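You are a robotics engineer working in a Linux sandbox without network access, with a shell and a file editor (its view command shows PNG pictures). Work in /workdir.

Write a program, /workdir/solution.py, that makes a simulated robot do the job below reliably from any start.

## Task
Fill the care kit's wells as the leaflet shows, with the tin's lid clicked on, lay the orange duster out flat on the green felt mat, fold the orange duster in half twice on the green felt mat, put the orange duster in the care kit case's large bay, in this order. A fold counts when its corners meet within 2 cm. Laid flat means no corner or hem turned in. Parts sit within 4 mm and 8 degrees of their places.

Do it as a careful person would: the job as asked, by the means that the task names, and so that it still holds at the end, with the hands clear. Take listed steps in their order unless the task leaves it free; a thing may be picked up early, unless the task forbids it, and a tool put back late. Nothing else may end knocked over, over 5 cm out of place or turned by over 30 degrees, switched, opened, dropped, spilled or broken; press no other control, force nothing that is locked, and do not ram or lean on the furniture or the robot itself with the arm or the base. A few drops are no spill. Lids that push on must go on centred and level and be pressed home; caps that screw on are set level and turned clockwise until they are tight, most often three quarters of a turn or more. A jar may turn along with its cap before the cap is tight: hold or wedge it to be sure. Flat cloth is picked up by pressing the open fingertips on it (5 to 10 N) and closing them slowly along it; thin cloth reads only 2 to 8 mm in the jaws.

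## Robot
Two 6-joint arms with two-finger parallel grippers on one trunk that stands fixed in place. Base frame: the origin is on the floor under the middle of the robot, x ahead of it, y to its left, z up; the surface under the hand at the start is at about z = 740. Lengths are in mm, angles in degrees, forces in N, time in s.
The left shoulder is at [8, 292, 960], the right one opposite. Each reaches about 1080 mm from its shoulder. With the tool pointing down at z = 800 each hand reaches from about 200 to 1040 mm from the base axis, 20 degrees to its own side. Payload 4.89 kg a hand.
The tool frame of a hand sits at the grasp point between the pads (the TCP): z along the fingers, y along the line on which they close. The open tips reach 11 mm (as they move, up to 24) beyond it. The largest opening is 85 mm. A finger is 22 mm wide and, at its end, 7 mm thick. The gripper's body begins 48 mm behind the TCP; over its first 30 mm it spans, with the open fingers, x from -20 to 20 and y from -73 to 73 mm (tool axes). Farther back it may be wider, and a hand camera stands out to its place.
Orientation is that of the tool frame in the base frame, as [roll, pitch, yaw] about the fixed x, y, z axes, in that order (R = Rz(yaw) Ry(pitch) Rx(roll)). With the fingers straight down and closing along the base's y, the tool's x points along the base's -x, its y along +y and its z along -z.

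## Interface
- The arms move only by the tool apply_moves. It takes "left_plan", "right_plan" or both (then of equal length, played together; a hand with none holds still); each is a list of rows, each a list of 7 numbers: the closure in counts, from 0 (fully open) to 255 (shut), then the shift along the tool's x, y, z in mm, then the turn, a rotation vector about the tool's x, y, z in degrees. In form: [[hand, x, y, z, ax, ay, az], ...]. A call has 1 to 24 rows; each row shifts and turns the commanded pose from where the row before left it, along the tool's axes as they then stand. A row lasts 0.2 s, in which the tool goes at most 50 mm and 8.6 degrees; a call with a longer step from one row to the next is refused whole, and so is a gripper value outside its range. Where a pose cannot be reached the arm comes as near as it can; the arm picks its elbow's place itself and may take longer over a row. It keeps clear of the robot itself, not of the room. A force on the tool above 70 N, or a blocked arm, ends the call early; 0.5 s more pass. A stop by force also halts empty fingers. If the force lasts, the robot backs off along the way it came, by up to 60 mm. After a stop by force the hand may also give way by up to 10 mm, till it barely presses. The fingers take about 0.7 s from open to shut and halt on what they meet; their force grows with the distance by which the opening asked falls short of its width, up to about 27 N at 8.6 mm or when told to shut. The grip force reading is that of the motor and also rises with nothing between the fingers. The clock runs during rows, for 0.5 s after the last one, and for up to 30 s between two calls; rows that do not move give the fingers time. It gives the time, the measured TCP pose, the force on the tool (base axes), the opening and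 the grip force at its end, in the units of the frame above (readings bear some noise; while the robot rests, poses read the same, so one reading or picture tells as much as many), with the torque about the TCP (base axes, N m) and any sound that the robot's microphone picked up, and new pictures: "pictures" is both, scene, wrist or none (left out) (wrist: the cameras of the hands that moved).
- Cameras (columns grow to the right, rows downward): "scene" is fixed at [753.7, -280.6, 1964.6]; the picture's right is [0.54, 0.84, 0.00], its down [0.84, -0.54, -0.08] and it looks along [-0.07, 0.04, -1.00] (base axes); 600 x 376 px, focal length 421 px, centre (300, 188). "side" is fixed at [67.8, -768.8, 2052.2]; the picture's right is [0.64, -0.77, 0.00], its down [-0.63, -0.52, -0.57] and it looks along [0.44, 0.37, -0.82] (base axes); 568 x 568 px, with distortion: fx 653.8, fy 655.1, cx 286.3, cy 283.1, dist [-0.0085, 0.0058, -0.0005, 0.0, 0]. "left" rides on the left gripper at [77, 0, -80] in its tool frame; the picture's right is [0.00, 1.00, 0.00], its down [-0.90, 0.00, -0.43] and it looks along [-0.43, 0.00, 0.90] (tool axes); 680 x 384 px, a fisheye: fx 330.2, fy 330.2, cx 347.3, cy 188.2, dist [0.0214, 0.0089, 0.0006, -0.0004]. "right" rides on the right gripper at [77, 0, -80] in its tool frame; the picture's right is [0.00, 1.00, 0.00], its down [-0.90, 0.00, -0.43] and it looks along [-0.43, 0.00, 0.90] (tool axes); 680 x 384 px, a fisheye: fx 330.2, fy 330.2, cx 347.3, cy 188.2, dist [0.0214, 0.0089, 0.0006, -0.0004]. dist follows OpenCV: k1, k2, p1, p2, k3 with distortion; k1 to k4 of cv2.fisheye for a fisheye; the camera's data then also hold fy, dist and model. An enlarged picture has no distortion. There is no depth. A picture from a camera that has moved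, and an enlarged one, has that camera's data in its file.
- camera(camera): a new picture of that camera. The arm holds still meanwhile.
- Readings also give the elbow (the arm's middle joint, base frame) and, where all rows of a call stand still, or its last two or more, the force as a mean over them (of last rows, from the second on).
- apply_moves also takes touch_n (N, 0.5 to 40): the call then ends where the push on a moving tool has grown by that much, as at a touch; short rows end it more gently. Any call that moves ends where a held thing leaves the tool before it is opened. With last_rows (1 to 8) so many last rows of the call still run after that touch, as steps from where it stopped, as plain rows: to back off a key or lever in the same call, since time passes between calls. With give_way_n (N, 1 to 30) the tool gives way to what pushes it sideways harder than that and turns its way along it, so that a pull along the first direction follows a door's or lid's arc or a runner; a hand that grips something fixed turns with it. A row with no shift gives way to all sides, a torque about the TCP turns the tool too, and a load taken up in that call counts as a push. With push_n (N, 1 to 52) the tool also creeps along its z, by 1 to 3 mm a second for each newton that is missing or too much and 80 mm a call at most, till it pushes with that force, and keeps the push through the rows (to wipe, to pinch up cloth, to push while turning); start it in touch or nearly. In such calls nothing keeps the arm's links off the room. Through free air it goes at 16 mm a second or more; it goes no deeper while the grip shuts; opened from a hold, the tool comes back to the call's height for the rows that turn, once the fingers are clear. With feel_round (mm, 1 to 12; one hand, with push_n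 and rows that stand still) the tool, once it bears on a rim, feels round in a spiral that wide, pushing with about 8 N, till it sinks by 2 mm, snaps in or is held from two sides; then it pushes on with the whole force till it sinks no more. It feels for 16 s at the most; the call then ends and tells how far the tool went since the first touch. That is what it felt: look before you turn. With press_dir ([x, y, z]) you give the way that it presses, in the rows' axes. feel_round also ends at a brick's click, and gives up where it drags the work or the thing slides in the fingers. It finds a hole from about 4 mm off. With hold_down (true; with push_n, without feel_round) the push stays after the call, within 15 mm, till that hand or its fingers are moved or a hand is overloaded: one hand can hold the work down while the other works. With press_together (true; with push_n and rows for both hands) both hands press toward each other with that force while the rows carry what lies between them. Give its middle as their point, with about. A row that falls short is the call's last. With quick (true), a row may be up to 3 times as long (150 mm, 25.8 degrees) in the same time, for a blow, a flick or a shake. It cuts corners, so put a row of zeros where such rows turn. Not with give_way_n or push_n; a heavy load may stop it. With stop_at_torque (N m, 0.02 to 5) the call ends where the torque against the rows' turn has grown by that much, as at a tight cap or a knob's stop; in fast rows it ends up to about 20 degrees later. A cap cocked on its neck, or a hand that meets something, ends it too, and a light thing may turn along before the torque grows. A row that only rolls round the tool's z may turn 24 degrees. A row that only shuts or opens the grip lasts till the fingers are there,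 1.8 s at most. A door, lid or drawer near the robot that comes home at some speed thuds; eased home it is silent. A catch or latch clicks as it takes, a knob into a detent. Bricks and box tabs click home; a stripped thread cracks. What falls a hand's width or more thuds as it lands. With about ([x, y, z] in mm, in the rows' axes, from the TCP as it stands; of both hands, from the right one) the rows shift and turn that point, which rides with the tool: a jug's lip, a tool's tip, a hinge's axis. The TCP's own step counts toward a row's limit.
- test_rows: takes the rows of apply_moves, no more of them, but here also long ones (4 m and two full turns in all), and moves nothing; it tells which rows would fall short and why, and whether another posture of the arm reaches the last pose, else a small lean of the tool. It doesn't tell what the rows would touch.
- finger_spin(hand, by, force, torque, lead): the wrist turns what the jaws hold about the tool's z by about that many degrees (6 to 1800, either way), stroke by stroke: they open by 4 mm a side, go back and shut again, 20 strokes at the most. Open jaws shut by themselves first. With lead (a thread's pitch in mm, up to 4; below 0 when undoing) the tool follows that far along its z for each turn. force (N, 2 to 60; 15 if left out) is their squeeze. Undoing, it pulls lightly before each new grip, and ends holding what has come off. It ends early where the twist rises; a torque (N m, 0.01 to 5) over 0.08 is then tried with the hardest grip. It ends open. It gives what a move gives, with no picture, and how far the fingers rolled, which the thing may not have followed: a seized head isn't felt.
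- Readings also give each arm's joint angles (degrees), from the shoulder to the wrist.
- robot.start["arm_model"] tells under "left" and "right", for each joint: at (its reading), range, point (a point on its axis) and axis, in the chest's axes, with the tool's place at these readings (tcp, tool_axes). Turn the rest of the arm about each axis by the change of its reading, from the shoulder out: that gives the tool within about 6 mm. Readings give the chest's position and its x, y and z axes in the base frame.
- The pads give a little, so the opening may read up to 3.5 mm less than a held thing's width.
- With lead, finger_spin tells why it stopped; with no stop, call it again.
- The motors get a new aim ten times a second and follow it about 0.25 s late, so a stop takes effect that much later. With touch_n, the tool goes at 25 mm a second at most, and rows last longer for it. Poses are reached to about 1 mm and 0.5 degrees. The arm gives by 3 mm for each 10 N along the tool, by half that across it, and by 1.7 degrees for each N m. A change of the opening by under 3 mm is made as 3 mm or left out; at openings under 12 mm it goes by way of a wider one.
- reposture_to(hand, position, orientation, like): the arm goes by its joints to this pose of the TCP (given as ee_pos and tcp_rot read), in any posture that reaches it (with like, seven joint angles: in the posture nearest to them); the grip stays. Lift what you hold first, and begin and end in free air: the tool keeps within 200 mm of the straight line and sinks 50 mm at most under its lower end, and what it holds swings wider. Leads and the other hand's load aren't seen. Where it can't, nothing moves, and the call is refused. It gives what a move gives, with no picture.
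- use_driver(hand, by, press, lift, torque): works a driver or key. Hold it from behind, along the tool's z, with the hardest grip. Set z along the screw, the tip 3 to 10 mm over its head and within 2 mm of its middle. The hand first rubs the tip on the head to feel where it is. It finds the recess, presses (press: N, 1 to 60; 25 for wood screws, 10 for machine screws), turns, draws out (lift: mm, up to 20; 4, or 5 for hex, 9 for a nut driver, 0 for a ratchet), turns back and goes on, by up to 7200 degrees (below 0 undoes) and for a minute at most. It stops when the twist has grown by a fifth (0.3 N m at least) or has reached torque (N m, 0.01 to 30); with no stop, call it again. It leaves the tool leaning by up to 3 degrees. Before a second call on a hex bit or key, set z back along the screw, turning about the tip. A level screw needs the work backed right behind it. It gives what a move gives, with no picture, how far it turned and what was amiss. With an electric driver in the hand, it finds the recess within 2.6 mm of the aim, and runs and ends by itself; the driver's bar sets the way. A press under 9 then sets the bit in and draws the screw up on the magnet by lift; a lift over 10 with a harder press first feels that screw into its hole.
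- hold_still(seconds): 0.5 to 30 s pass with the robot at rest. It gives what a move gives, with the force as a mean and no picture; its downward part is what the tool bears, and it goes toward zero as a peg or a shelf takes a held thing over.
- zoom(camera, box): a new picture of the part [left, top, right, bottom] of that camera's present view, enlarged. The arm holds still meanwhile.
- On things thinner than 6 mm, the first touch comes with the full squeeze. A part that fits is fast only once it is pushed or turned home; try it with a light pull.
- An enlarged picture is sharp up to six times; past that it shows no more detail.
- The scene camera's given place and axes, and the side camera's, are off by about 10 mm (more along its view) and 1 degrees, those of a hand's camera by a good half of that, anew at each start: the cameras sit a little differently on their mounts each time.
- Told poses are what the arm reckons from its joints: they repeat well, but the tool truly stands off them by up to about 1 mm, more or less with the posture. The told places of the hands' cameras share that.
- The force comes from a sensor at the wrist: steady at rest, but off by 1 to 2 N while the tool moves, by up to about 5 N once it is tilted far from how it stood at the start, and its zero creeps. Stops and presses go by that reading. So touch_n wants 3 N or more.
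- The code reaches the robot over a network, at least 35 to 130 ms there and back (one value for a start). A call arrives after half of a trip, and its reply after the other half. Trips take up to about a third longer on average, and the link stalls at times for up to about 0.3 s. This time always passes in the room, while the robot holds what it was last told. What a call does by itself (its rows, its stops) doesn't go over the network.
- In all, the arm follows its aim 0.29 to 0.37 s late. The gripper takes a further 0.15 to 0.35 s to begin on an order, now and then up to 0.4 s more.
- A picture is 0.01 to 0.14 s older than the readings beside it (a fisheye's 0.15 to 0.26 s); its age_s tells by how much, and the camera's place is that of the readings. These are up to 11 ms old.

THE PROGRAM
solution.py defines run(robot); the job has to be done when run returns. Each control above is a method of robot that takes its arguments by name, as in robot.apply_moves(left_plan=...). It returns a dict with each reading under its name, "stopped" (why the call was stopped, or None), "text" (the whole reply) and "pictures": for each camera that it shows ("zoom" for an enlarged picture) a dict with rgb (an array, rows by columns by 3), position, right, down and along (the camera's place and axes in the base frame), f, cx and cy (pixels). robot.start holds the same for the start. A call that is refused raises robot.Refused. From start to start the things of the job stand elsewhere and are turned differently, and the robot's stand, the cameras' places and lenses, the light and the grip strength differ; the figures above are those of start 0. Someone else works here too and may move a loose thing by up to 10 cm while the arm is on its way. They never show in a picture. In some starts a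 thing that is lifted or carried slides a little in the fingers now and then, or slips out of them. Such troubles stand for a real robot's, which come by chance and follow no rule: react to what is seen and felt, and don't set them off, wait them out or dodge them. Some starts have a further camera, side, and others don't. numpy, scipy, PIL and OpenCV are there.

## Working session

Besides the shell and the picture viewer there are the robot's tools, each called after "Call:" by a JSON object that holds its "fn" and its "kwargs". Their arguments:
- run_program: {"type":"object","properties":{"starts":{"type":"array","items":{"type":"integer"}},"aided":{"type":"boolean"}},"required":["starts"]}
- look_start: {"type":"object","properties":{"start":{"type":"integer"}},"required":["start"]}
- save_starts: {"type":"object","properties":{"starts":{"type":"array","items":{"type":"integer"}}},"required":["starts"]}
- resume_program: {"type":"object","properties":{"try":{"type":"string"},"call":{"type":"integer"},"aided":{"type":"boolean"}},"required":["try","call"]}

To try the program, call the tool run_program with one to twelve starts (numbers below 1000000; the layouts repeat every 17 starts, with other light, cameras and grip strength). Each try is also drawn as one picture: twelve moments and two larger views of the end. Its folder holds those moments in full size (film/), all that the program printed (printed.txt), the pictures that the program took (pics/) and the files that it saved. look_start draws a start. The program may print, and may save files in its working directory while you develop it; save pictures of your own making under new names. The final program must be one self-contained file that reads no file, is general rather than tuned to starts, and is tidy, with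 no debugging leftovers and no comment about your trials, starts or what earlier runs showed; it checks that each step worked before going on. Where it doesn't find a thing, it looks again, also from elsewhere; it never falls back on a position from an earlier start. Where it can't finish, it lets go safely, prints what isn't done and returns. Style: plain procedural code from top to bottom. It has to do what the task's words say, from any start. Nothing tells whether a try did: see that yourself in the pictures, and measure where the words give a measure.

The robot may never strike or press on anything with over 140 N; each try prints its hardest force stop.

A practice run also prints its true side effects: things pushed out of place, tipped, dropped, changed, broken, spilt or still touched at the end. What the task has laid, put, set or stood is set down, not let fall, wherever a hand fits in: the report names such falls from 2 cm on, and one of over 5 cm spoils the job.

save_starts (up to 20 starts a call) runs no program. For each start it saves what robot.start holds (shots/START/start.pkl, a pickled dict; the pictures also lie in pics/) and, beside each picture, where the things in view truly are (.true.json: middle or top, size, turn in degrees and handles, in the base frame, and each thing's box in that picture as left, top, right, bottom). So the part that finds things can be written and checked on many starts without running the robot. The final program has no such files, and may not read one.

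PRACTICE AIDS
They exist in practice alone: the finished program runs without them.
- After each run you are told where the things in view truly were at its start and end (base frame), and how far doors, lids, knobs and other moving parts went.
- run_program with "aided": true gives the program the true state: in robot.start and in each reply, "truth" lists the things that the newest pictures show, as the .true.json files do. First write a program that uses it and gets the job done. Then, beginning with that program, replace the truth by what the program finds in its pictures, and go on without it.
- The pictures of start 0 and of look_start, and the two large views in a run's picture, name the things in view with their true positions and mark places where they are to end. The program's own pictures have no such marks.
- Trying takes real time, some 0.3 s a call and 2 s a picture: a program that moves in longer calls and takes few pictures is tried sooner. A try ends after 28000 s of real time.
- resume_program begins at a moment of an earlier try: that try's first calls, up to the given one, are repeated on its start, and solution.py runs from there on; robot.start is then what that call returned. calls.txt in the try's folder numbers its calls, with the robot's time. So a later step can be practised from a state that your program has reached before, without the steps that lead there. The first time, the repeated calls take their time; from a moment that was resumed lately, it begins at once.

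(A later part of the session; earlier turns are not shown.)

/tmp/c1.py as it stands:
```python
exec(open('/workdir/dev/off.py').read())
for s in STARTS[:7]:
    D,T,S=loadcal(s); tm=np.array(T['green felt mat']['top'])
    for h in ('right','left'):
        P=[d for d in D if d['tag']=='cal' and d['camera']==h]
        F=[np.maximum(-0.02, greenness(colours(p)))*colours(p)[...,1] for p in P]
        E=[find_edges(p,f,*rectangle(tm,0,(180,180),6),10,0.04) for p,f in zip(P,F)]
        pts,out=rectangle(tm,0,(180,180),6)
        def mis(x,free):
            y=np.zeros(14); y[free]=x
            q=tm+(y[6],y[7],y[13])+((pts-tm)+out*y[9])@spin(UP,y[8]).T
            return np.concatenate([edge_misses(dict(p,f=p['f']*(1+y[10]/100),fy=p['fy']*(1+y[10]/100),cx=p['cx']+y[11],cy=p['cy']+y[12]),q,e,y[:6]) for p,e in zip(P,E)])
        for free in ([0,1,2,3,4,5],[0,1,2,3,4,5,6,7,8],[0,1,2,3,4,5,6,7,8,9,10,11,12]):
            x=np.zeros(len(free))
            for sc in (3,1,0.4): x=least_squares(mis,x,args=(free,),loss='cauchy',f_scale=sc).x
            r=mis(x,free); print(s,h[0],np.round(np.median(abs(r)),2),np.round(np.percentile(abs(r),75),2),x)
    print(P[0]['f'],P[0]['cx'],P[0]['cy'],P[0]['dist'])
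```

```bash
cd /workdir/dev; cat p1_motion.py p6_cloth.py
```

```text
import itertools

import cv2
import numpy as np
from scipy import ndimage
from scipy.optimize import least_squares
from scipy.spatial import cKDTree
from scipy.spatial.transform import Rotation

HANDS = ("left", "right")
UP = np.array([0.0, 0.0, 1.0])
ARM_LENGTH, WRIST_ASIDE, WRIST_AHEAD, TOOL_LENGTH = 817.0, 134.0, 100.0, 242.0
W = {}  # what the program knows: the robot, its last reply, the commanded poses, the things found


class Unfinished(Exception):
    """A step that can't be done."""


# ---------------------------------------------------------------- geometry

def vec(*values):
    return np.array(values, float)


def at_height(point, z):
    return vec(point[0], point[1], z)


def unit(v):
    return v / max(np.linalg.norm(v), 1e-9)


def heading(angle):
    return vec(np.cos(np.radians(angle)), np.sin(np.radians(angle)), 0)


def bearing(v):
    return float(np.degrees(np.arctan2(v[1], v[0])))


def wrap(angle, period=360.0):
    return (angle + period / 2) % period - period / 2


def spin(axis, angle):
    return Rotation.from_rotvec(np.radians(angle) * np.asarray(axis, float)).as_matrix()


def down(yaw, pitch=0.0):
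    """Tool axes: fingers down, closing across the heading yaw, tips swung toward it by pitch."""
    return spin(UP, yaw) @ np.diag([-1.0, 1.0, -1.0]) @ spin((0, 1, 0), -pitch)


def angle_between(a, b):
    return float(np.degrees(Rotation.from_matrix(a.T @ b).magnitude()))


# ---------------------------------------------------------------- arms

def other(hand):
    return HANDS[hand == "left"]


def pose(hand):
    reply = W["reply"]
    rot = Rotation.from_euler("xyz", reply[hand + "_tcp_rot"], degrees=True)
    return np.array(reply[hand + "_ee_pos"], float), rot.as_matrix()


def gap(hand):
    return W["reply"][hand + "_finger_gap"]


def force(hand):
    return np.array(W["reply"][hand + "_ft_force"], float)


def joints(hand):
    return np.array(W["reply"][hand + "_joint angles"], float)


def counts(opening):
    return float(np.interp(opening, [0, 4, 18.5, 32.4, 45.2, 58.4, 72.4, 85], [255, 241, 200, 160, 120, 80, 40, 0]))


def tip_length(opening):
    """How far the fingertips reach beyond the TCP at this opening."""
    return float(np.interp(opening, [18, 32, 45, 58, 72, 85], [24, 23.1, 21.5, 19, 15.2, 10.6]))


def azimuth(hand, wrist):
    """Heading of the arm's plane when its wrist is at this place."""
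    out = wrist - W["base"][hand]
    aside = np.degrees(np.arcsin(min(1.0, WRIST_ASIDE / np.hypot(out[0], out[1]))))
    return bearing(out) + (aside if hand == "left" else -aside)


def slack(hand, point, axes):
    """By how many mm the arm could stretch farther than this pose needs."""
    wrist = point - TOOL_LENGTH * axes[:, 2]
    ahead = heading(azimuth(hand, wrist))
    out = wrist - WRIST_AHEAD * unit(np.cross(axes[:, 2], np.cross(UP, ahead))) - W["base"][hand]
    return ARM_LENGTH - np.hypot(out @ ahead, out[2])


def leant(hand, point, axes, spare=14):
    """These tool axes, leant outward as far as the arm needs to get to this point."""
    across = np.cross(heading(azimuth(hand, point)), UP)
    for lean in np.arange(0, 61, 1.0):
        if slack(hand, point, spin(across, lean) @ axes) > spare:
            break
    return spin(across, lean) @ axes


def reaching(hand, point, yaw, pitch=0.0):
    return leant(hand, point, down(yaw, pitch))


def lean_of(axes):
    return float(np.degrees(np.arccos(np.clip(-axes[2, 2], -1, 1))))


def yaw_and_lean(hand, point, axes):
    """Splits tool axes into a yaw within the wrist's range and a lean (rotation vector)."""
    lean = unit(np.cross(-UP, axes[:, 2])) * lean_of(axes)
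    level = Rotation.from_rotvec(-lean, degrees=True).as_matrix() @ axes
    middle = azimuth(hand, point - TOOL_LENGTH * axes[:, 2])
    return middle + wrap(bearing(-level[:, 0]) - middle), lean


def yaw_of(hand):
    return yaw_and_lean(hand, *W["aim"][hand])[0]


def begin(robot):
    W.update(robot=robot, reply=robot.start, mount={}, gain={}, case=np.zeros(4), filled=[], parts={}, clicks=0, tin=0.0, duster=np.zeros((0, 3)))
    W["in the way"], W["duster moves"] = np.zeros((0, 3)), 0
    chest = np.array(robot.start["chest position"], float)
    W["base"] = {hand: chest + robot.start["arm_model"][hand]["point"][0] for hand in HANDS}
    W["aim"] = {hand: pose(hand) for hand in HANDS}
    W["grip"] = {hand: 0.0 if gap(hand) > 30 else 255.0 for hand in HANDS}


def play(paths, within=6.0, **options):
    """Sends each hand through its list of poses, one row apiece. Returns why it stopped, or None.

    A hand that ends farther than within from its pose has fallen short."""
    while next(iter(paths.values())):
        plans = {}
        for hand, path in paths.items():
            rows = []
            for point, axes in path[:24]:
                was_point, was_axes = W["aim"][hand]
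                turn = Rotation.from_matrix(was_axes.T @ axes).as_rotvec(degrees=True)
                rows.append([W["grip"][hand], *(was_axes.T @ (point - was_point)).tolist(), *turn.tolist()])
                W["aim"][hand] = (point, axes)
            plans[hand + "_plan"] = rows
        W["reply"] = W["robot"].apply_moves(**plans, **options)
        stopped, done = W["reply"]["stopped"], 24
        W["clicks"] += any("heard" in line and ("snap" in line or "click" in line) for line in W["reply"]["text"].splitlines())
        for hand, path in paths.items():
            (point, axes), (aim_point, aim_axes) = pose(hand), W["aim"][hand]
            miss, tilt = np.linalg.norm(point - aim_point), angle_between(axes, aim_axes)
            if stopped or "push_n" in options or "give_way_n" in options:
                W["aim"][hand] = (point, axes)
            elif miss > 6 or tilt > 3:
                note("SHORT", hand, point - W["mat"], point - aim_point, tilt, W["reply"]["text"][:0])
                W["aim"][hand], done = (point, axes), 23 if len(path) > 24 else 24
                stopped = "fell short" if miss > within or tilt > min(within / 2, 8) else None
        if stopped:
            return stopped
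        paths = {hand: path[done:] for hand, path in paths.items()}
    return None


def glide(ways, step=48.0, turn=8.3, rest=0, **options):
    """Moves the hands together through their waypoints, in rows of at most step mm and turn degrees."""
    paths = {hand: [] for hand in ways}
    last = {hand: W["aim"][hand] for hand in ways}
    for leg in range(len(next(iter(ways.values())))):
        legs, rows = {}, 1
        for hand in ways:
            (p0, r0), (p1, r1) = last[hand], ways[hand][leg]
            (yaw0, lean0), (yaw1, lean1) = yaw_and_lean(hand, p0, r0), yaw_and_lean(hand, p1, r1)
            legs[hand] = (p0, p1 - p0, yaw0, yaw1 - yaw0, lean0, lean1 - lean0)
            swing = np.linalg.norm(lean1 - lean0)
            tilted = np.sin(np.radians(max(np.linalg.norm(lean0), np.linalg.norm(lean1))))
            swing = np.hypot(swing, abs(yaw1 - yaw0) + swing * tilted)
            rows = max(rows, int(np.ceil(max(np.linalg.norm(p1 - p0) / step, swing / turn))))
            last[hand] = (p1, r1)
        for hand, (point, travel, yaw, roll, lean, swing) in legs.items():
            for share in np.arange(1, rows + 1) / rows:
                leaning = Rotation.from_rotvec(lean + share * swing, degrees=True).as_matrix()
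                paths[hand].append((point + share * travel, leaning @ down(yaw + share * roll)))
    return play({hand: paths[hand] + [last[hand]] * rest for hand in ways}, **options)


def move(hand, point, axes=None, **options):
    return glide({hand: [(np.array(point, float), W["aim"][hand][1] if axes is None else axes)]}, **options)


def shift(hand, by, **options):
    return move(hand, W["aim"][hand][0] + by, **options)


def go(hand, point, yaw=None, pitch=0.0, **options):
    return move(hand, point, reaching(hand, point, yaw_of(hand) if yaw is None else yaw, pitch), **options)


def set_jaws(hand, opening, rows=1):
    W["grip"][hand] = counts(opening)
    play({hand: [W["aim"][hand]] * rows})
    return gap(hand)


# ---------------------------------------------------------------- handling the duster

def pinch_pose(hand, spot, yaw, wanted=0, opening=45):
    """The pose with both fingertips on this spot, pitched as wanted or as the arm needs; None where it can't reach."""
    for pitch in sorted(range(-40, 29, 2), key=lambda pitch: abs(pitch - wanted)):
        axes = down(yaw, pitch)
        tips = at_height(spot, MAT_TOP + 2 + 11 * abs(np.sin(np.radians(pitch)))) + np.clip(pitch / 2, -6, 6) * heading(yaw)
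        point = tips - tip_length(opening) * axes[:, 2]
        if slack(hand, point + 30 * UP, axes) > 12:
            return (point, axes, pitch) if clearance(tips, axes, opening, W["in the way"]) > 4 else None
    return None


def work_jaws(hands, openings, anchor=None, **options):
    """Takes the jaws through these openings. The finger that lies toward the anchor stays where it is."""
    plans = {}
    for hand in hands:
        toward = np.zeros(3) if anchor is None else vec(0, np.sign(anchor @ W["aim"][hand][1][:, 1]), 0)
        plans[hand + "_plan"] = [[counts(after), *(toward * (before - after) / 2).tolist(), 0, 0, 0]
                                 for before, after in zip(openings, openings[1:])]
    W["reply"] = W["robot"].apply_moves(**plans, **options)
    for hand in hands:
        W["grip"][hand], W["aim"][hand] = counts(openings[-1]), pose(hand)


def lift(hands, by, **options):
    points = {hand: W["aim"][hand][0] + by * UP for hand in hands}
    glide({hand: [(point, leant(hand, point, W["aim"][hand][1], 6))] for hand, point in points.items()}, **options)
    W["aim"].update({hand: pose(hand) for hand in hands})


def half_way_round(poses):
    """Poses on the way to these that keep the two hands well apart while the line between them turns."""
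    now, then = (np.array([source[hand][0] for hand in HANDS]) for source in (W["aim"], poses))
    line = heading(bearing(now[0] - now[1]) + wrap(bearing(then[0] - then[1]) - bearing(now[0] - now[1])) / 2)
    apart = max(290, np.linalg.norm(now[0] - now[1] + then[0] - then[1]) / 2)
    points = {hand: (now + then).mean(0) / 2 + SIDE[hand] * line * apart / 2 for hand in HANDS}
    return {hand: (point, reaching(hand, point, (yaw_of(hand) + yaw_and_lean(hand, *poses[hand])[0]) / 2))
            for hand, point in points.items()}


def touch_down(poses):
    """Brings the hands over these poses, and lowers each till it touches. Tells whether they got there."""
    ways = {}
    for hand, (point, axes) in poses.items():
        away = point - poses.get(other(hand), (point,))[0]
        spread = unit(away) * np.clip(300 - np.linalg.norm(away), 0, 70) * (1 - unit(away)[0]) / 2
        ways[hand] = [(point + by, leant(hand, point + by, axes, spare))
                      for by, spare in ((spread + 125 * UP, 14), (40 * UP, 6), (12 * UP, 6))]
    if len(ways) > 1:
        first = half_way_round({hand: way[0] for hand, way in ways.items()})
        ways = {hand: [first[hand], *way] for hand, way in ways.items()}
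    if glide(ways, step=40, within=10):
        return False
    for hand in ways:
        shift(hand, -24 * UP, step=4, touch_n=4)
    return True


def gather(hands, opening, anchor, newtons):
    """Presses the open fingertips on the cloth and closes them slowly along it. Tells whether each hand has some."""
    note("down", *[(W["reply"][hand + "_torque"], force(hand), pose(hand)[0][2].round(1)) for hand in hands])
    for _ in range(3):
        work_jaws(hands, (opening, opening, *np.arange(opening, 11, -6), 0, 0, 0, 0), anchor, push_n=newtons)
        if not W["reply"]["stopped"]:
            break
        note("gather stopped")
        opening = max(gap(hand) for hand in hands)
    note("gathered", *[(hand, (pose(hand)[0] - W["mat"]).round().tolist(), round(lean_of(pose(hand)[1]))) for hand in hands])
    lift(hands, 10, step=4)
    return all(gap(hand) > 0.7 for hand in hands)


def pinch(grips, anchor=None, opening=45):
    """Pinches up the cloth's top layer, at a spot, yaw and pitch for each hand. Tells whether each hand has cloth."""
    W["grip"].update({hand: counts(opening) for hand in grips})
    poses = {hand: pinch_pose(hand, *grip, opening)[:2] for hand, grip in grips.items()}
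    return touch_down(poses) and gather(grips, opening, anchor, 7)


def catch(hand, edge, outward, yaw, opening):
    """Takes the layers at an edge: the inner finger pins them, and the outer one sweeps the edge up against it."""
    W["grip"][hand] = counts(opening)
    point = at_height(edge - (opening / 2 - 6) * outward, MAT_TOP + 4 + tip_length(opening))
    return touch_down({hand: (point, down(yaw))}) and gather([hand], opening, -outward, 9)


def let_go(hands, opening=45):
    """Opens the jaws and draws the hands back off the cloth."""
    work_jaws(hands, np.linspace(0, opening, 4))
    ways = {}
    for hand in hands:
        point, axes = W["aim"][hand]
        ways[hand] = [(point - 30 * axes[:, 2] + up * UP, axes) for up in (0, 40)]
    glide(ways, step=20)
    W["aim"].update({hand: pose(hand) for hand in hands})


def pair_of_hands():
    """The point between the two hands and how far apart they are."""
    left, right = (pose(hand)[0] for hand in HANDS)
    return (left + right) / 2, np.linalg.norm((left - right)[:2])


def link_hands(yaw):
    """Notes how the hands stand in a pair across the heading yaw, so that they can be moved as one."""
    middle = pair_of_hands()[0]
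    W["pair"] = vec(*middle, yaw, 0)
    W["link"] = {hand: (spin(UP, -yaw) @ (pose(hand)[0] - middle), spin(UP, -yaw) @ pose(hand)[1]) for hand in HANDS}
    return middle


def pair_pose(hand, middle, yaw, tilt):
    """A hand's pose in the pair when that stands across the heading yaw, the fingertips swung toward it by tilt."""
    turn = spin(heading(yaw + 90), -tilt) @ spin(UP, yaw)
    return middle + turn @ W["link"][hand][0], turn @ W["link"][hand][1]


def together(ways, **options):
    """Moves the pair of hands with its middle through the ways: a point, a yaw and a tilt each."""
    poses = {hand: [] for hand in HANDS}
    for middle, yaw, tilt in ways:
        last, W["pair"] = W["pair"], vec(*middle, yaw, tilt)
        for way, hand in itertools.product(np.linspace(last, W["pair"], 2 + int(abs(yaw - last[3]) / 16))[1:], HANDS):
            point, axes = pair_pose(hand, way[:3], *way[3:])
            poses[hand].append((point, leant(hand, point, axes)))
    return glide(poses, within=25, **options)


def sweep(hand, points, yaw, pitch=0.0, **options):
    return glide({hand: [(point, reaching(hand, point, yaw, pitch)) for point in points]}, within=25, **options)


def move_duster_aside():
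    """Peels the heap off the parts that it may cover, and lays it on the mat's far right quarter."""
    heap, W["in the way"] = W["duster"], obstacles()
    outside = heap[~on_mat(heap, -10)]
    covered = (outside if len(outside) > 30 else heap).mean(0)
    inset = MAT_HALF - np.abs(heap - W["mat"])[:, :2].max(1)
    depth = np.array([np.sum(np.linalg.norm(heap - cell, axis=1) < 22) for cell in heap]) / 95
    merit = np.minimum(inset, 75) + 150 * np.minimum(depth, 0.95) - 0.3 * np.linalg.norm(heap - covered, axis=1)
    for spot in heap[np.argsort(-merit)]:
        yaws = azimuth("right", spot) + vec(0, 30, -30, 60, -60, 90)
        yaws = [yaw for yaw in yaws if pinch_pose("right", spot, yaw, 0, 62)]
        if yaws:
            break
    else:
        return
    park("left", spot)
    pinch({"right": (spot, yaws[0], 0)}, opening=50)
    sweep("right", [at_height(spot, 800), at_height(covered, 880), at_height(covered, 1090)], yaws[0], step=20)
    sweep("right", [beside_mat(-110, -40, 1090), beside_mat(-60, -40, 930), beside_mat(110, -40, 790)], yaws[0], step=35)
    set_jaws("right", 50)
    rise("right")
```

```bash
cd /workdir/dev; cat p8_fold.py c1.py dbg.py
```

```text
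# ---------------------------------------------------------------- folding the duster and putting it away

def side_toward(corners, course):
    """The middle of the side that faces this heading, its outward direction, and the middle of the side across from it."""
    middles = (corners + np.roll(corners, -1, 0)) / 2
    side = np.argmax(middles @ heading(course))
    return middles[side], unit(np.cross(corners[(side + 1) % 4] - corners[side], UP)), middles[side - 2]


def lay_halves(middle, yaw, fold, course):
    """Lifts the duster by the line that the hands hold, and draws the two hanging halves down onto the mat.

    They end with their fold at this point, and stretch from there toward the heading course."""
    def stages(*ways):
        return [(at_height(fold + (back, 0, 0), z), share * course, tilt) for back, z, share, tilt in ways]

    if together([(at_height(middle, 800), yaw, 0), (at_height(middle, 915), yaw, 0), *stages((255, 915, 0, 20))], step=20, turn=6, rest=4):
        return bring_back(HANDS)
    note("hang", take("right")); note("hang", take("left")); cl()
    if together(stages((245, 900, 0, 20), (170, 872, 0, 22), (70, 803, 0.6, 33), (25, 778, 1, 35), (0, 773, 1, 35)), step=15, rest=1):
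        return bring_back(HANDS)
    let_go(HANDS, 20)


def fold_first(corners):
    """Folds the duster in half, and lays it with the fold toward the robot."""
    for course in (90, 130, 50):
        left, _, right = side_toward(corners, course)
        yaw = bearing(left - right) - 90
        grips = pair_grips([left - 14 * heading(yaw + 90), right + 14 * heading(yaw + 90)], yaw)
        if grips:
            break
    if not grips or not pinch(grips):
        return let_go(HANDS)
    lay_halves(link_hands(yaw), yaw, beside_mat(-152, 44, 0), -10)


def tips_on(spot, axes):
    """The pose with the middle of the fingertips, 45 mm apart, on this spot of the doubled duster."""
    return at_height(spot, MAT_TOP + 2 + 11 * abs(axes[2, 0])) - tip_length(45) * axes[:, 2], axes


def hem_shift(hem, outward):
    """How far inward the duster's edge lies from this point, as the right hand sees it between its fingers."""
    inward = np.arange(-15.0, 30)
    values, seen = top_view([take("right")], at_height(hem, MAT_TOP + 2) - inward[:, None] * outward, redness)
    return inward[seen & (values > 0.06)].min(initial=30)


def fold_second(corners):
    """Folds the doubled duster in half, with the right hand at its hems and the left one at its fold.

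    A pinch takes only the layer that the fingertips touch. So the right hand first slides the upper hem back a little,
    and rocks its fingertips down onto the lower one, unless that one has come along."""
    hem, outward, crease = side_toward(corners, -10)
    W["grip"].update(left=counts(45), right=counts(45))
    if not touch_down({"right": tips_on(hem + 2 * outward, down(bearing(-outward))),
                       "left": tips_on(crease + 15 * outward, down(bearing(outward), 16))}):
        return let_go(HANDS)
    note("touched", crop("right"), hem_shift(hem, outward)); cl()
    point, axes = W["aim"]["right"]
    glide({"right": [(point, axes), (point - 19 * outward, axes)], "left": [W["aim"]["left"]] * 2}, step=3, push_n=6)
    note("slid", crop("right"), pose("right")[0] - point, hem_shift(hem, outward)); cl()
    if hem_shift(hem, outward) < 8:
        point, rock = W["aim"]["right"][0], spin(np.cross(UP, outward), 11)
        pivot = point + tip_length(45) * axes[:, 2] + 4 * outward
        glide({"right": [(pivot + rock @ (point - pivot), rock @ axes)], "left": [W["aim"]["left"]]}, turn=3, rest=1, push_n=6)
    if not gather(HANDS, 45, None, 7):
        return let_go(HANDS)
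    note("caught", crop("right")); cl()
    yaw = bearing(outward) + 90
    lay_halves(link_hands(yaw), yaw, beside_mat(-140, 30, 0), 0)


def put_in_bay(corners):
    """Takes the folded duster by an edge, and draws it over the case's rim into the large bay."""
    edge, outward, _ = side_toward(corners, EDGE)
    bay = case_point(*BAY[:2], FLOOR)
    course = min(W["case"][3] + vec(0, 180), key=lambda course: heading(course) @ (bay - W["base"]["right"]))
    last = nearest_yaw("right", bay, W["case"][3] - 90, 360)
    last = last if abs(last - azimuth("right", bay)) < 155 else nearest_yaw("right", bay, last)
    first = nearest_yaw("right", edge, bearing(outward) + 90)

    def stage(tips, yaw, tilt=0):
        axes = leant("right", tips + tip_length(0) * UP, spin(heading(course + 90), tilt) @ down(yaw))
        return tips - tip_length(0) * axes[:, 2], axes

    def lay(*ways):
        return {"right": [stage(bay + ahead * heading(course) + up * UP, last, tilt) for ahead, up, tilt in ways]}

    park("left")
    if not catch("right", edge, outward, first, OPENING):
        return let_go(["right"], 24)
    note("edge caught", crop("right")); cl()
    peel = [stage(edge - inward * outward + up * UP, first) for inward, up in ((40, 45), (105, 115), (105, 230))]
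    if glide({"right": peel}, step=15) or glide(lay((-135, 230, 10), (-135, 135, 15)), step=25, rest=3):
        return bring_back(["right"])
    note("over bay", take("right")); cl()
    glide(lay((-125, 120, 15), (-65, 108, 18), (-10, 68, 25), (40, 30, 30), (58, 17, 30)), step=12, rest=1)
    note("in bay", take("right")); cl()
    let_go(["right"], 20)


def duster_at_case():
    """The level cells in and about the large bay that the duster covers."""
    bay = case_point(*BAY[:2], FLOOR + 8)
    rise("right", 960)
    W["grip"]["right"] = 0.0
    pictures = [look("right", at_height(bay, 960), azimuth("right", bay) + turn) for turn in (-40, 40)]
    cells = grid(bay, 210, 3.0)
    orange = top_view(pictures, cells, lambda picture: evidence(picture, "duster") > 0)[0] > 0.6
    labels, count = ndimage.label(ndimage.binary_opening(orange, iterations=2))
    sizes = np.bincount(labels[in_case(cells)], minlength=count + 1)[1:]
    note("bay", pictures[0], sizes); note("bay", pictures[1]); cl("end")
    return cells[ndimage.binary_fill_holes(labels == 1 + sizes.argmax())] if sizes.max(initial=0) > 200 else cells[0, :0]


def lies_in_bay(covered):
    """Whether these are the cells under the folded duster, spread out and wholly within the bay's walls."""
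    local = ((covered - W["case"][:3]) @ spin(UP, W["case"][3]))[:, :2] - BAY[:2]
    note("in bay?", local.min(0) + BAY[2:], BAY[2:] - local.max(0), len(covered) * 9 / 136 ** 2)
    return (np.abs(local) < vec(*BAY[2:]) + 6).all() and 0.75 < len(covered) * 9 / 136 ** 2 < 1.3


def take_back(covered, attempt):
    """Brings a duster that has come down badly in or about the case back to the mat."""
    spots = covered[np.argsort(np.linalg.norm(covered - covered.mean(0) - 20 * heading(120 * attempt), axis=1))]
    for spot, turn in itertools.product(spots[:len(spots) // 2], (0, 90)):
        yaw = nearest_yaw("right", spot, W["case"][3] + turn)
        if grounded(spot)[2] < TABLE + FLOOR + 4 and pinch_pose("right", spot, yaw):
            return bring_back(["right"]) if pinch({"right": (spot, yaw, 0)}) else let_go(["right"])


def fold_and_stow():
    """Lays the duster flat, folds it twice and puts it away. What comes out badly is opened and done again."""
    for _ in range(TRIES):
        fold_first(lay_flat())
        corners, sides, astray = measure_duster()
        if astray > 11 or sides[0] < 128 or sides[1] > 146 or sides[2] < 260 or sides[3] > 286:
            continue
        fold_second(corners)
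        rise("right")
        if not fit_case(look_into_case(0)):
            find_case()
        corners, sides, astray = measure_duster()
        if astray > 14 or sides[0] < 122 or sides[3] > 152:
            continue
        put_in_bay(corners)
        covered = duster_at_case()
        if len(covered) and lies_in_bay(covered):
            return
        for attempt in range(4):
            if len(covered):
                take_back(covered, attempt)
                covered = duster_at_case()
    raise Unfinished("the duster doesn't get folded and put away")
ROUNDS=12; TRIES=1; OPENING=28
import os
def variant():
    for k in range(100):
        try:
            os.mkdir(f'/workdir/dev/var/{k}'); return k
        except FileExistsError: pass
put0=put_in_bay
def put_in_bay(corners):
    global EDGE
    EDGE=(180,0,90)[variant()%3]; log('EDGE',EDGE); put0(corners)
def run(robot):
    dbegin(robot); log('wall',time.strftime('%X'))
    try:
        find_things(robot)
        dump('W',{k:W[k] for k in('case','mount','gain','mat','mat place')})
        fold_and_stow()
        log('ALL DONE')
    except Unfinished as e: log('UNFINISHED',e)
    except Exception:
        import traceback; log(traceback.format_exc())
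    log('wall',time.strftime('%X'))


# ---- debug helpers
import time, pickle, json
from PIL import Image
T0=time.time()
LOG=open('log.txt','w')
def log(*a): print(*a,file=LOG,flush=True)
class Spy:
    def __init__(s,robot): s.r=robot; s.start=robot.start; s.Refused=robot.Refused; s.n=0; keep(robot.start)
    def __getattr__(s,name):
        f=getattr(s.r,name)
        def g(**k):
            r=f(**k); s.n+=1; keep(r); return r
        return g
def dump(tag,o): pickle.dump(o,open(f"{tag}{W.get('nsave',0):02d}.pkl",'wb'))
def truth(name): return W['truth'][name]
def keep(r):
    for t in r.get('truth') or []: W.setdefault('truth',{})[t['name']]=t
def dbegin(robot):
    if 'arm_model' not in robot.start: robot.start['arm_model']=pickle.load(open('/workdir/shots/0/start.pkl','rb'))['arm_model']
    begin(Spy(robot))
    W['wide']={c:dict(p,camera=c) for c,p in robot.start['pictures'].items() if c not in HANDS and c!='zoom'}
def save(tag,im):
    W['nsave']=W.get('nsave',0)+1
    Image.fromarray(im).save(f"d{W['nsave']:02d}_{tag}.png")
def enlarge(camera, centre, half):
    whole = W["wide"][camera]
    pixels = project(whole, grid(centre, half, 2 * half).reshape(-1, 3))
    rows, columns = whole["rgb"].shape[:2]
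    low, high = np.maximum(pixels.min(0), 0), np.minimum(pixels.max(0), (columns, rows))
    return take(camera, [*low, *high])
def snap(cam,tag,box=None):
    p=take(cam,box); save(tag,p['rgb']); return p
def topview(tag,cam='scene',half=260):
    c=np.array(truth('green felt mat')['top'])
    p=enlarge(cam,c,half)
    if cam!='scene': save(tag,p['rgb']); return p
    im=sample(p['rgb'],project(p,grid(c,half,1.25)))[::-1,::-1].copy()
    t=truth('orange duster')
    for i,k in enumerate(t['own_corners']):
        q=on_level(p,project(p,k),c[2])
        u,v=(half-(q[1]-c[1]))/1.25,(half-(q[0]-c[0]))/1.25
        cv2.putText(im,str(i),(int(u)-4,int(v)+4),0,0.4,(0,0,255),1)
    save(tag,im); return p
def st(tag=''):
    r=W['reply']
    log(f"[{time.time()-T0:.0f}s/{r['clock']} #{W['robot'].n}] {tag}", (r['stopped'] or '')[:60], *[f"{h[0]}: {np.round(pose(h)[0],1)} gap {gap(h)} F {force(h)}" for h in HANDS])
def cl(tag=''):
    t=truth('orange duster'); c=np.array(t['own_corners'])
    log('   cloth',tag,c.astype(int).tolist(),'open',t['lies_open'],'top',t['top_z'],'sides',np.round(np.linalg.norm(c-np.roll(c,-1,0),axis=1)))
    return c
FULL=dict(tin='beeswax tin',lid='beeswax tin lid',brush='buffing brush',slicker='edge slicker',eraser='suede eraser',dauber='wool dauber',dye='leather dye bottle',oil='leather oil bottle')
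np.set_printoptions(suppress=True,linewidth=200,precision=1)
def note(tag,*a):
    o=[]
    for x in a:
        if isinstance(x,dict): save(tag.replace(' ','')+('_'+a[0][:8] if isinstance(a[0],str) else ''),x['rgb']); dump('keep',(tag,str(a[0])[:9],{k:v for k,v in x.items() if k not in('likeness','evidence','fingers')},{k:W.get(k) for k in('case','hold','mount','gain','mat')},list(W['filled']),pose(x['camera']) if x['camera'] in HANDS else None))
        elif isinstance(x,np.ndarray) and x.ndim==3 and x.dtype==np.uint8: save(tag.replace(' ',''),x)
        else: o.append(round(float(x),2) if isinstance(x,(float,np.floating)) else x)
    r=W['reply']; t=W.get('truth',{}).get(FULL.get(a[0]) if a and isinstance(a[0],str) else None)
    log(f"[{time.time()-T0:.0f}/{r['clock']:.0f} #{W['robot'].n}]",tag,*o,'|',(r['stopped'] or '')[:50],'| gap',gap('left'),gap('right'),*(['| true',t['centre'],t['yaw'],t['tilt']] if t and tag in('survey','inspect','hover','filled','hold','close','LOST','fallen','picked fallen') else []))
def show(pictures,outline,creased):
    cells,covered,slope,inner=W['dbg']
    im=top_view(pictures,cells,lambda p:p['rgb'][...,0])[0]
    rgb=np.dstack([top_view(pictures,cells,lambda p:colours(p)[...,k])[0] for k in range(3)])
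    im=np.clip(rgb*255,0,255).astype(np.uint8).copy()
    def px(p): q=(np.array(p,float)-cells[0,0])/CELL; return (int(round(q[1])),int(round(q[0])))
    W.setdefault('missed',[]); m=pinch_places(outline,creased)[0]
    hm,side,grips=best_hem(outline,creased)
    for spot,yaw,_ in (grips or {}).values(): cv2.line(im,px(spot+22*heading(yaw+90)),px(spot-22*heading(yaw+90)),(0,255,255),2)
    for p,c in zip(outline,creased): cv2.circle(im,px(p),0,(255,255,255))
    t=W.get('truth',{}).get('orange duster')
    if t:
        for k in t['own_corners']: cv2.circle(im,px(k),3,(0,0,255),1)
    im=im[::-1,::-1].copy()
    for i in range(len(m)):
        if m[i]>0.15 and m[i]>=m[np.arange(i-8,i+9)%len(m)].max():
            u,v=px(outline[i]); cv2.putText(im,f'{m[i]:.1f}',(im.shape[1]-u,im.shape[0]-v),0,0.45,(255,255,0),1)
    if t: cv2.putText(im,f"{t['lies_open']} a{area(outline)/270**2:.2f} h{hm:.1f} e{fit_corners(outline)[1]:.0f}",(5,330),0,0.6,(255,255,255),2)
    if W.get('offline'): return im
    save('top',im)
    dump('view',dict(pictures=[{k:v for k,v in p.items() if k not in('likeness','evidence','fingers')} for p in pictures],truth=t,W={k:W.get(k) for k in('case','mount','gain','mat')}))
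    if t: cl()
def cl(tag=''):
    if 'orange duster' not in W.get('truth',{}): return
    t=truth('orange duster'); c=np.array(t['own_corners'])
    log('   cloth',tag,(c-W['mat']).astype(int).tolist(),'open',t['lies_open'],'top',t['top_z']-742,'sides',np.round(np.linalg.norm(c-np.roll(c,-1,0),axis=1)),'diag',np.round(np.linalg.norm(c[:2]-c[2:],axis=1)))
    return c
def crop(h): return take(h,[190,110,500,340])
```

```bash
cd /workdir/dev; cat p7_flat.py
```

```text
# ---------------------------------------------------------------- laying the duster flat

DUSTER, CELL, STEP = 270.0, 1.5, 3.0


def redness(picture):
    rgb = colours(picture)
    return (rgb[..., 0] - rgb[..., 1]) / (rgb.sum(-1) + 0.15)


def outline_of(pictures, centre):
    """The duster's outline, counter-clockwise at even steps, and how creased it is just inside each point."""
    cells = grid(centre, (255, 300), CELL)
    views = [top_view([picture], cells, redness) for picture in pictures]
    palest, reddest = np.min([np.where(seen, value, 2) for value, seen in views], 0), np.max([value for value, _ in views], 0)
    orange = np.where(in_case(cells, 25), reddest > 0.165, (palest > np.where(on_table(cells, 4), 0.06, 0.165)) & (palest < 2))
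    labels, count = ndimage.label(ndimage.binary_opening(orange & on_table(cells, -15), iterations=2))
    if not count:
        return None
    covered = ndimage.binary_fill_holes(labels == 1 + np.argmax(np.bincount(labels.ravel())[1:]))
    border = max(cv2.findContours(covered.astype(np.uint8), cv2.RETR_EXTERNAL, cv2.CHAIN_APPROX_NONE)[0], key=len)[:, 0]
    points = ndimage.gaussian_filter1d(cells[border[:, 1], border[:, 0]], 1, axis=0, mode="wrap")
    points = points if area(points) > 0 else points[::-1]
    along = np.concatenate([[0], np.cumsum(np.linalg.norm(np.diff(points, axis=0), axis=1))])
    points = np.column_stack([np.interp(np.arange(0, along[-1], STEP), along, column) for column in points.T])
    shade = [top_view([picture], cells, lambda picture: np.log(colours(picture)[..., 0] + 0.05))[0] for picture in pictures]
    inner = ndimage.binary_erosion(covered, iterations=4)
    slope = np.max([ndimage.gaussian_gradient_magnitude(one, 1) * ndimage.binary_erosion(seen, iterations=4)
                    for one, (_, seen) in zip(shade, views)], 0)
    creased = cv2.blur(np.clip(slope / 0.02 - 0.5, 0, 1) * inner, (41, 41)) / (cv2.blur(1.0 * inner, (41, 41)) + 1e-3)
    W['dbg'] = (cells, covered, slope, inner)
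    return points, sample(creased.astype(np.float32), ((points - cells[0, 0]) / CELL)[:, 1::-1])


def area(points):
    return np.cross(points, np.roll(points, -1, 0))[:, 2].sum() / 2


def view_duster():
    """Looks down on the mat with both hands. Returns the duster's outline and its creases."""
    middle, span = pair_of_hands()
    points = {hand: at_height(middle + (pose(hand)[0] - middle) * max(1, 240 / span), max(CRUISE, pose(hand)[0][2]))
              for hand in HANDS}
    glide({hand: [(point, reaching(hand, point, yaw_of(hand)))] for hand, point in points.items()}, within=25)
    W["grip"].update(left=0.0, right=0.0)
    for ahead, left in ((-125, 0), (-60, 60), (-170, -40)):
        points = {hand: beside_mat(ahead, left + SIDE[hand] * 115, 1050) for hand in HANDS}
        poses = {hand: (point, reaching(hand, point, 0)) for hand, point in points.items()}
        first = half_way_round(poses)
        glide({hand: [first[hand], poses[hand]] for hand in HANDS}, rest=1)
        pictures = [take(hand) for hand in HANDS]
        found = outline_of(pictures, beside_mat(0, 30, MAT_TOP + 3))
        if found is not None and area(found[0]) > 6000:
            show(pictures, *found)
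            return found
    raise Unfinished("the duster isn't found")


def directions(vectors):
    return vectors / np.maximum(np.linalg.norm(vectors, axis=-1, keepdims=True), 1e-9)


def bends(outline, leg):
    """The inner angle at each point of the outline, over legs of so many steps, and the direction that halves it."""
    back, ahead = (directions(np.roll(outline, steps, 0) - outline) for steps in (leg, -leg))
    angle = np.degrees(np.arctan2(np.cross(ahead, back)[:, 2], np.sum(ahead * back, 1))) % 360
    return angle, np.cross(UP, directions(ahead - back))


def pinch_places(outline, creased):
    """For each point of the outline: how much it looks like a corner of one layer, where to pinch it, and the yaw."""
    angle, inward = bends(outline, 14)
    merit = (1 - np.minimum(creased, 0.7)) / (1 + ((angle - 90) / 26) ** 2) / (1 + ((bends(outline, 6)[0] - 95) / 35) ** 2)
    spots = outline + inward * np.clip(12 + 21 / np.tan(np.radians(angle[:, None] / 2)), 12, 46)
    return merit, spots, np.degrees(np.arctan2(inward[:, 1], inward[:, 0]))


def hindrance(spots):
    """What speaks against pinching at these spots: the mat's edge, the table's, the case, or a miss there before."""
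    missed = sum(np.linalg.norm((spots - miss)[..., :2], axis=-1) < 25 for miss in W["missed"])
    return -0.3 * ~on_mat(spots, -5) - 5 * ~on_table(spots, 24) - 5 * in_case(spots, 35) - missed


def reachable_yaw(hand, spot, yaw, later=0.0):
    """The yaw nearest to this one, either way round, at which the hand can pinch here and later turn by so much."""
    middle = azimuth(hand, spot)
    for change in (0, 180, -180, 15, -15, 30, -30):
        turned = middle + wrap(yaw - middle) + change
        if max(abs(turned - middle), abs(turned + later - middle)) < 160 and pinch_pose(hand, spot, turned):
            return turned
    return None


def pair_grips(spots, yaw, pitch=0):
    """The grips of two hands at these spots, closing along the heading yaw; None where the arms can't take them.

    Where there is room, the right hand's camera is turned toward the left hand, away from the case."""
    for sides in ((1, 1), (1, -1)):
        grips, room = {}, np.linalg.norm(spots[0] - spots[1]) - 70 * (sides[1] > 0)
        for hand, spot, side in zip(HANDS, spots, sides):
            grips[hand] = (spot, yaw - 90 * side, pitch * side * SIDE[hand])
            found = pinch_pose(hand, *grips[hand])
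            if found is None or abs(grips[hand][1] - azimuth(hand, found[0])) > 168:
                room = -999
                break
            room += 200 * np.sin(np.radians(found[2])) * side * SIDE[hand]
        if room > 150:
            return grips
    return None


def best_hem(outline, creased):
    """The straight stretch of the outline that is most like a whole hem: its merit, its inward direction and the grips."""
    corners, count, choices = pinch_places(outline, creased)[0], len(outline), []
    inner = np.tan(np.radians(np.clip(bends(outline, 14)[0], 45, 89.9)))
    inset = np.round(np.clip(13 + 45 / inner, 13, 42) / STEP).astype(int)
    for steps in range(48, min(104, count // 2)):
        indices = (np.arange(count)[:, None] + np.arange(steps + 1)) % count
        first, last = indices[:, 0], indices[:, -1]
        chord = outline[last] - outline
        astray = np.abs(np.cross(directions(chord)[:, None], outline[indices] - outline[:, None])[..., 2]).max(1)
        inward = np.cross(UP, directions(outline[indices[:, -9]] - outline[indices[:, 8]]))
        spots = outline[np.column_stack([first + inset, last - inset[last]]) % count] + 31 * inward[:, None]
        merit = (corners + corners[last] - astray / 50 - creased[indices].mean(1) + hindrance(spots).sum(1)
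                 - np.minimum(np.abs(np.linalg.norm(chord, axis=1) - 266) / 90, 0.6))
        fit = np.linalg.norm(spots[:, 1] - spots[:, 0], axis=1) > 90
        choices += [(merit[index], inward[index], spots[index]) for index in np.flatnonzero(fit)]
    for merit, inward, spots in sorted(choices, key=lambda choice: -choice[0])[:800]:
        for ordered in (spots, spots[::-1]):
            line = ordered[0] - ordered[1]
            yaw = wrap(bearing(line) - 90)
            grips = abs(yaw) < 97 and pair_grips(ordered, yaw, 12 * (np.linalg.norm(line) < 160))
            if grips:
                return merit, inward, grips
    return -9, None, None


def over_mat(*ways):
    return [(beside_mat(ahead, 35, z), 0, 0) for ahead, z in ways]


def bring_back(hands):
    """Draws the duster onto the mat and lets it go there, after a move that was cut short."""
    note("BRING BACK")
    lift(hands, 1060 - W["aim"][hands[0]][0][2])
    for ahead, z in ((-150, 1060), (60, 790)):
        points = {hand: beside_mat(ahead, 35 + 80 * SIDE[hand] * (len(hands) - 1), z) for hand in hands}
        glide({hand: [(point, reaching(hand, point, yaw_of(hand)))] for hand, point in points.items()}, within=25)
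    let_go(hands)


def area_ahead():
    """How much of the mat ahead of the hands the duster covers, in square mm."""
    cells = grid(beside_mat(33, 35, MAT_TOP + 3), (140, 200), 4.0)
    pictures = [take(hand) for hand in HANDS]
    note("ahead", 16 * np.sum((top_view(pictures, cells, redness)[0] > 0.06) & ~in_case(cells, 10))); cl()
    return 16 * np.sum((top_view(pictures, cells, redness)[0] > 0.06) & ~in_case(cells, 10))


def lay_by_hem(inward, grips):
    """Lifts the duster by a hem, pulls that taut, and draws each face over the mat in turn, which opens the other hem.

    If enough of it then lies on the mat to hold it there, it lets the held hem hang over the table's edge and slides
    the duster in, which opens that one too."""
    if not pinch(grips, inward):
        W["missed"] += [grip[0] for grip in grips.values()]
        return let_go(HANDS)
    yaw, span = grips["left"][1] + 90, pair_of_hands()[1]
    middle = at_height(link_hands(yaw), 860) + 40 * inward
    ways = [(middle, yaw, 0), (at_height((middle + beside_mat(-100, 35, 0)) / 2, 1020), 0.7 * yaw, 0), *over_mat((-110, 1060))]
    if together(ways, step=35):
        return bring_back(HANDS)
    glide({hand: [(W["aim"][hand][0] + SIDE[hand] * vec(0, 330 - span, 0) / 2, W["aim"][hand][1])] for hand in HANDS},
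          step=4, touch_n=3.5)
    taut = pair_of_hands()[1] - 6
    W["link"] = {hand: (vec(0, SIDE[hand] * taut / 2, 0), W["link"][hand][1]) for hand in HANDS}
    note("stretch", yaw, inward @ heading(yaw), span, taut)
    for ways in (over_mat((-265, 1060), (-265, 880)), over_mat((-200, 870), (100, 880), (170, 960), (180, 1040), (180, 1040)),
                 over_mat((-50, 810), (-140, 795), (-140, 795))):
        if together(ways, step=35):
            return bring_back(HANDS)
    long_enough = area_ahead() > 24000
    together(over_mat((-200, 785), (-255, 770)) if long_enough else over_mat((-150, 770)), step=35)
    let_go(HANDS)
    if long_enough:
        outline = view_duster()[0]
        ahead, left, _ = (outline - W["mat"]).T
        slide(outline, vec(100 - np.percentile(ahead, 85), 28 - (left.min() + left.max()) / 2, 0))


def slide(outline, travel):
    """Presses on the duster's two leading corners and slides it along the mat."""
    course = 90 * np.round(bearing(travel) / 90)
    outward = [heading(course + turn) for turn in (45, -45)]
    spots = [outline[np.argmax(outline @ way)] - 30 * way for way in outward]
    line = spots[0] - spots[1]
    if np.linalg.norm(line) < 130:
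        return
    poses = {}
    for hand, spot in zip(HANDS, spots if line @ (-0.5, 1, 0) > 0 else spots[::-1]):
        W["grip"][hand] = counts(12)
        axes = max((leant(hand, at_height(end, 775), down(0), 32) for end in (spot, spot + travel)), key=lean_of)
        point = at_height(spot, MAT_TOP + 2 + 11 * np.sin(np.radians(lean_of(axes)))) - tip_length(12) * axes[:, 2]
        poses[hand] = (point, axes)
    if touch_down(poses):
        glide({hand: [(point, axes)] * 2 + [(point + travel, axes)] for hand, (point, axes) in W["aim"].items()}, step=10, push_n=8)
        note("slid", travel, force("left"), force("right"), pose("left")[0] - W["mat"], pose("right")[0] - W["mat"])
    lift(HANDS, 70, step=25)


def lay_by_corner(outline, creased):
    """Lifts the duster by its likeliest corner, so that it falls out of its folds, and draws it over the mat."""
    merits, spots, yaws = pinch_places(outline, creased)
    ways = [beside_mat(*way) for way in ((-265, 170, 1110), (-265, 170, 830), (-190, 125, 795), (55, -25, 785), (65, -30, 770))]
    hands = HANDS if np.linalg.norm((ways[0] - W["base"]["left"])[:2]) < 400 else HANDS[::-1]
    for index, hand in itertools.product(np.argsort(-merits - hindrance(spots)), hands):
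        spot, yaw = spots[index], reachable_yaw(hand, spots[index], yaws[index])
        if yaw is not None:
            break
    note("corner", hand, merits[index])
    park(other(hand), spot)
    if not pinch({hand: (spot, yaw, 0)}):
        W["missed"].append(spot)
        return let_go([hand])
    inward, middle = heading(yaws[index]), azimuth(hand, W["mat"])
    course = middle + np.clip(wrap(-30 + yaw - yaws[index] - middle), -140, 140)
    if (sweep(hand, [at_height(spot + 30 * inward, 880), at_height(spot + 40 * inward, 1110)], yaw, step=35)
            or sweep(hand, ways[:1], course, rest=2) or sweep(hand, ways[1:], course, step=35)):
        return bring_back([hand])
    let_go([hand])


def smooth_corner(outline, corners):
    """Pins the duster with one finger, and strokes its bluntest corner outward with the other. Tells whether it could."""
    gaps = np.linalg.norm(outline - corners[:, None], axis=2).min(1)
    outward = unit(corners[gaps.argmax()] - corners.mean(0))
    spot = corners[gaps.argmax()] - (2 * gaps.max() + 16) * outward
    hand = max(HANDS, key=lambda hand: slack(hand, spot, down(0)))
    yaw = nearest_yaw(hand, spot, bearing(outward) + 90)
    ends = [pinch_pose(hand, spot + by * outward, yaw, 0, 12) for by in (0, 32)]
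    found = all(ends) and pinch_pose(hand, spot, yaw, max(ends[0][2], ends[1][2], key=abs), 12)
    if not found:
        return False
    park(other(hand), spot)
    W["grip"][hand] = counts(12)
    if touch_down({hand: found[:2]}):
        work_jaws([hand], (12, 12, *np.arange(18, 73, 6), 72, 72), -outward, push_n=5)
    lift([hand], 70, step=25)
    note("smoothed", hand, gaps)
    return True


def fit_corners(outline):
    """The corners of the four-sided figure that fits the outline, and how far the outline strays from it."""
    box = cv2.boxPoints(cv2.minAreaRect(outline[:, :2].astype(np.float32)))
    corners = np.column_stack([box, np.full(4, outline[0, 2])])
    corners = corners if area(corners) > 0 else corners[::-1]
    for _ in range(3):
        sides = directions(np.roll(corners, -1, 0) - corners)
        offsets = np.cross(sides[:, None], outline - corners[:, None])[..., 2]
        lines = []
        for side in range(4):
            own = outline[np.abs(offsets).argmin(0) == side, :2]
            if len(own) < 5:
                return corners, 99.0
            dx, dy, x, y = cv2.fitLine(own.astype(np.float32), cv2.DIST_HUBER, 2, 0.01, 0.01).ravel()
            lines.append(np.cross((x, y, 1), (x + dx, y + dy, 1)))
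        crossings = np.cross(np.roll(lines, 1, 0), lines)
        corners[:, :2] = crossings[:, :2] / (crossings[:, 2:] + 1e-9)
    missing = np.linalg.norm(outline - corners[:, None], axis=2).min(1)
    return corners, max(np.abs(offsets).min(0).max(), missing.max())


def side_lengths(corners):
    return np.linalg.norm(np.roll(corners, -1, 0) - corners, axis=1)


def measure_duster():
    """The duster's corners, its sides from the shortest to the longest, and how far it is from four-sided."""
    corners, astray = fit_corners(view_duster()[0])
    note("measured", np.sort(side_lengths(corners)), astray)
    return corners, np.sort(side_lengths(corners)), astray


def lay_flat():
    """Works the duster till it lies open on the mat. Returns its corners."""
    W["missed"], W["in the way"], shares, strokes = [], obstacles(), [], 0
    for _ in range(ROUNDS):
        outline, creased = view_duster()
        corners, astray = fit_corners(outline)
        share, missed = area(outline) / DUSTER ** 2, len(W["missed"])
        note("flat?", share, side_lengths(corners), astray)
        play_room = MAT_HALF - 10 - np.ptp(corners, axis=0).max() / 2
        if side_lengths(corners).min() > DUSTER - 14 and astray < 28 and play_room > -4:
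            if not on_mat(corners, 2).all():
                goal = W["mat"] + np.clip(vec(-35, 28, 0), -abs(play_room), abs(play_room))
                slide(outline, (goal - corners.mean(0)) * (1, 1, 0))
                continue
            if astray < (11 if strokes < 6 else 19):
                return corners
            strokes += 1
            if strokes % 3 and smooth_corner(outline, corners):
                continue
        merit, inward, grips = best_hem(outline, creased)
        note("hem", merit)
        stuck = len(shares) > 2 and share < min(max(shares[:-2]) + 0.03, 0.6)
        if share > 0.3 and merit > -0.9 and not stuck and (shares or share > 0.45):
            lay_by_hem(inward, grips)
            shares.append(share)
        else:
            lay_by_corner(outline, creased)
            shares = [0.0]
        W["missed"] = W["missed"] if len(W["missed"]) > missed else []
    view_duster()
    raise Unfinished("the duster doesn't come to lie flat")
```

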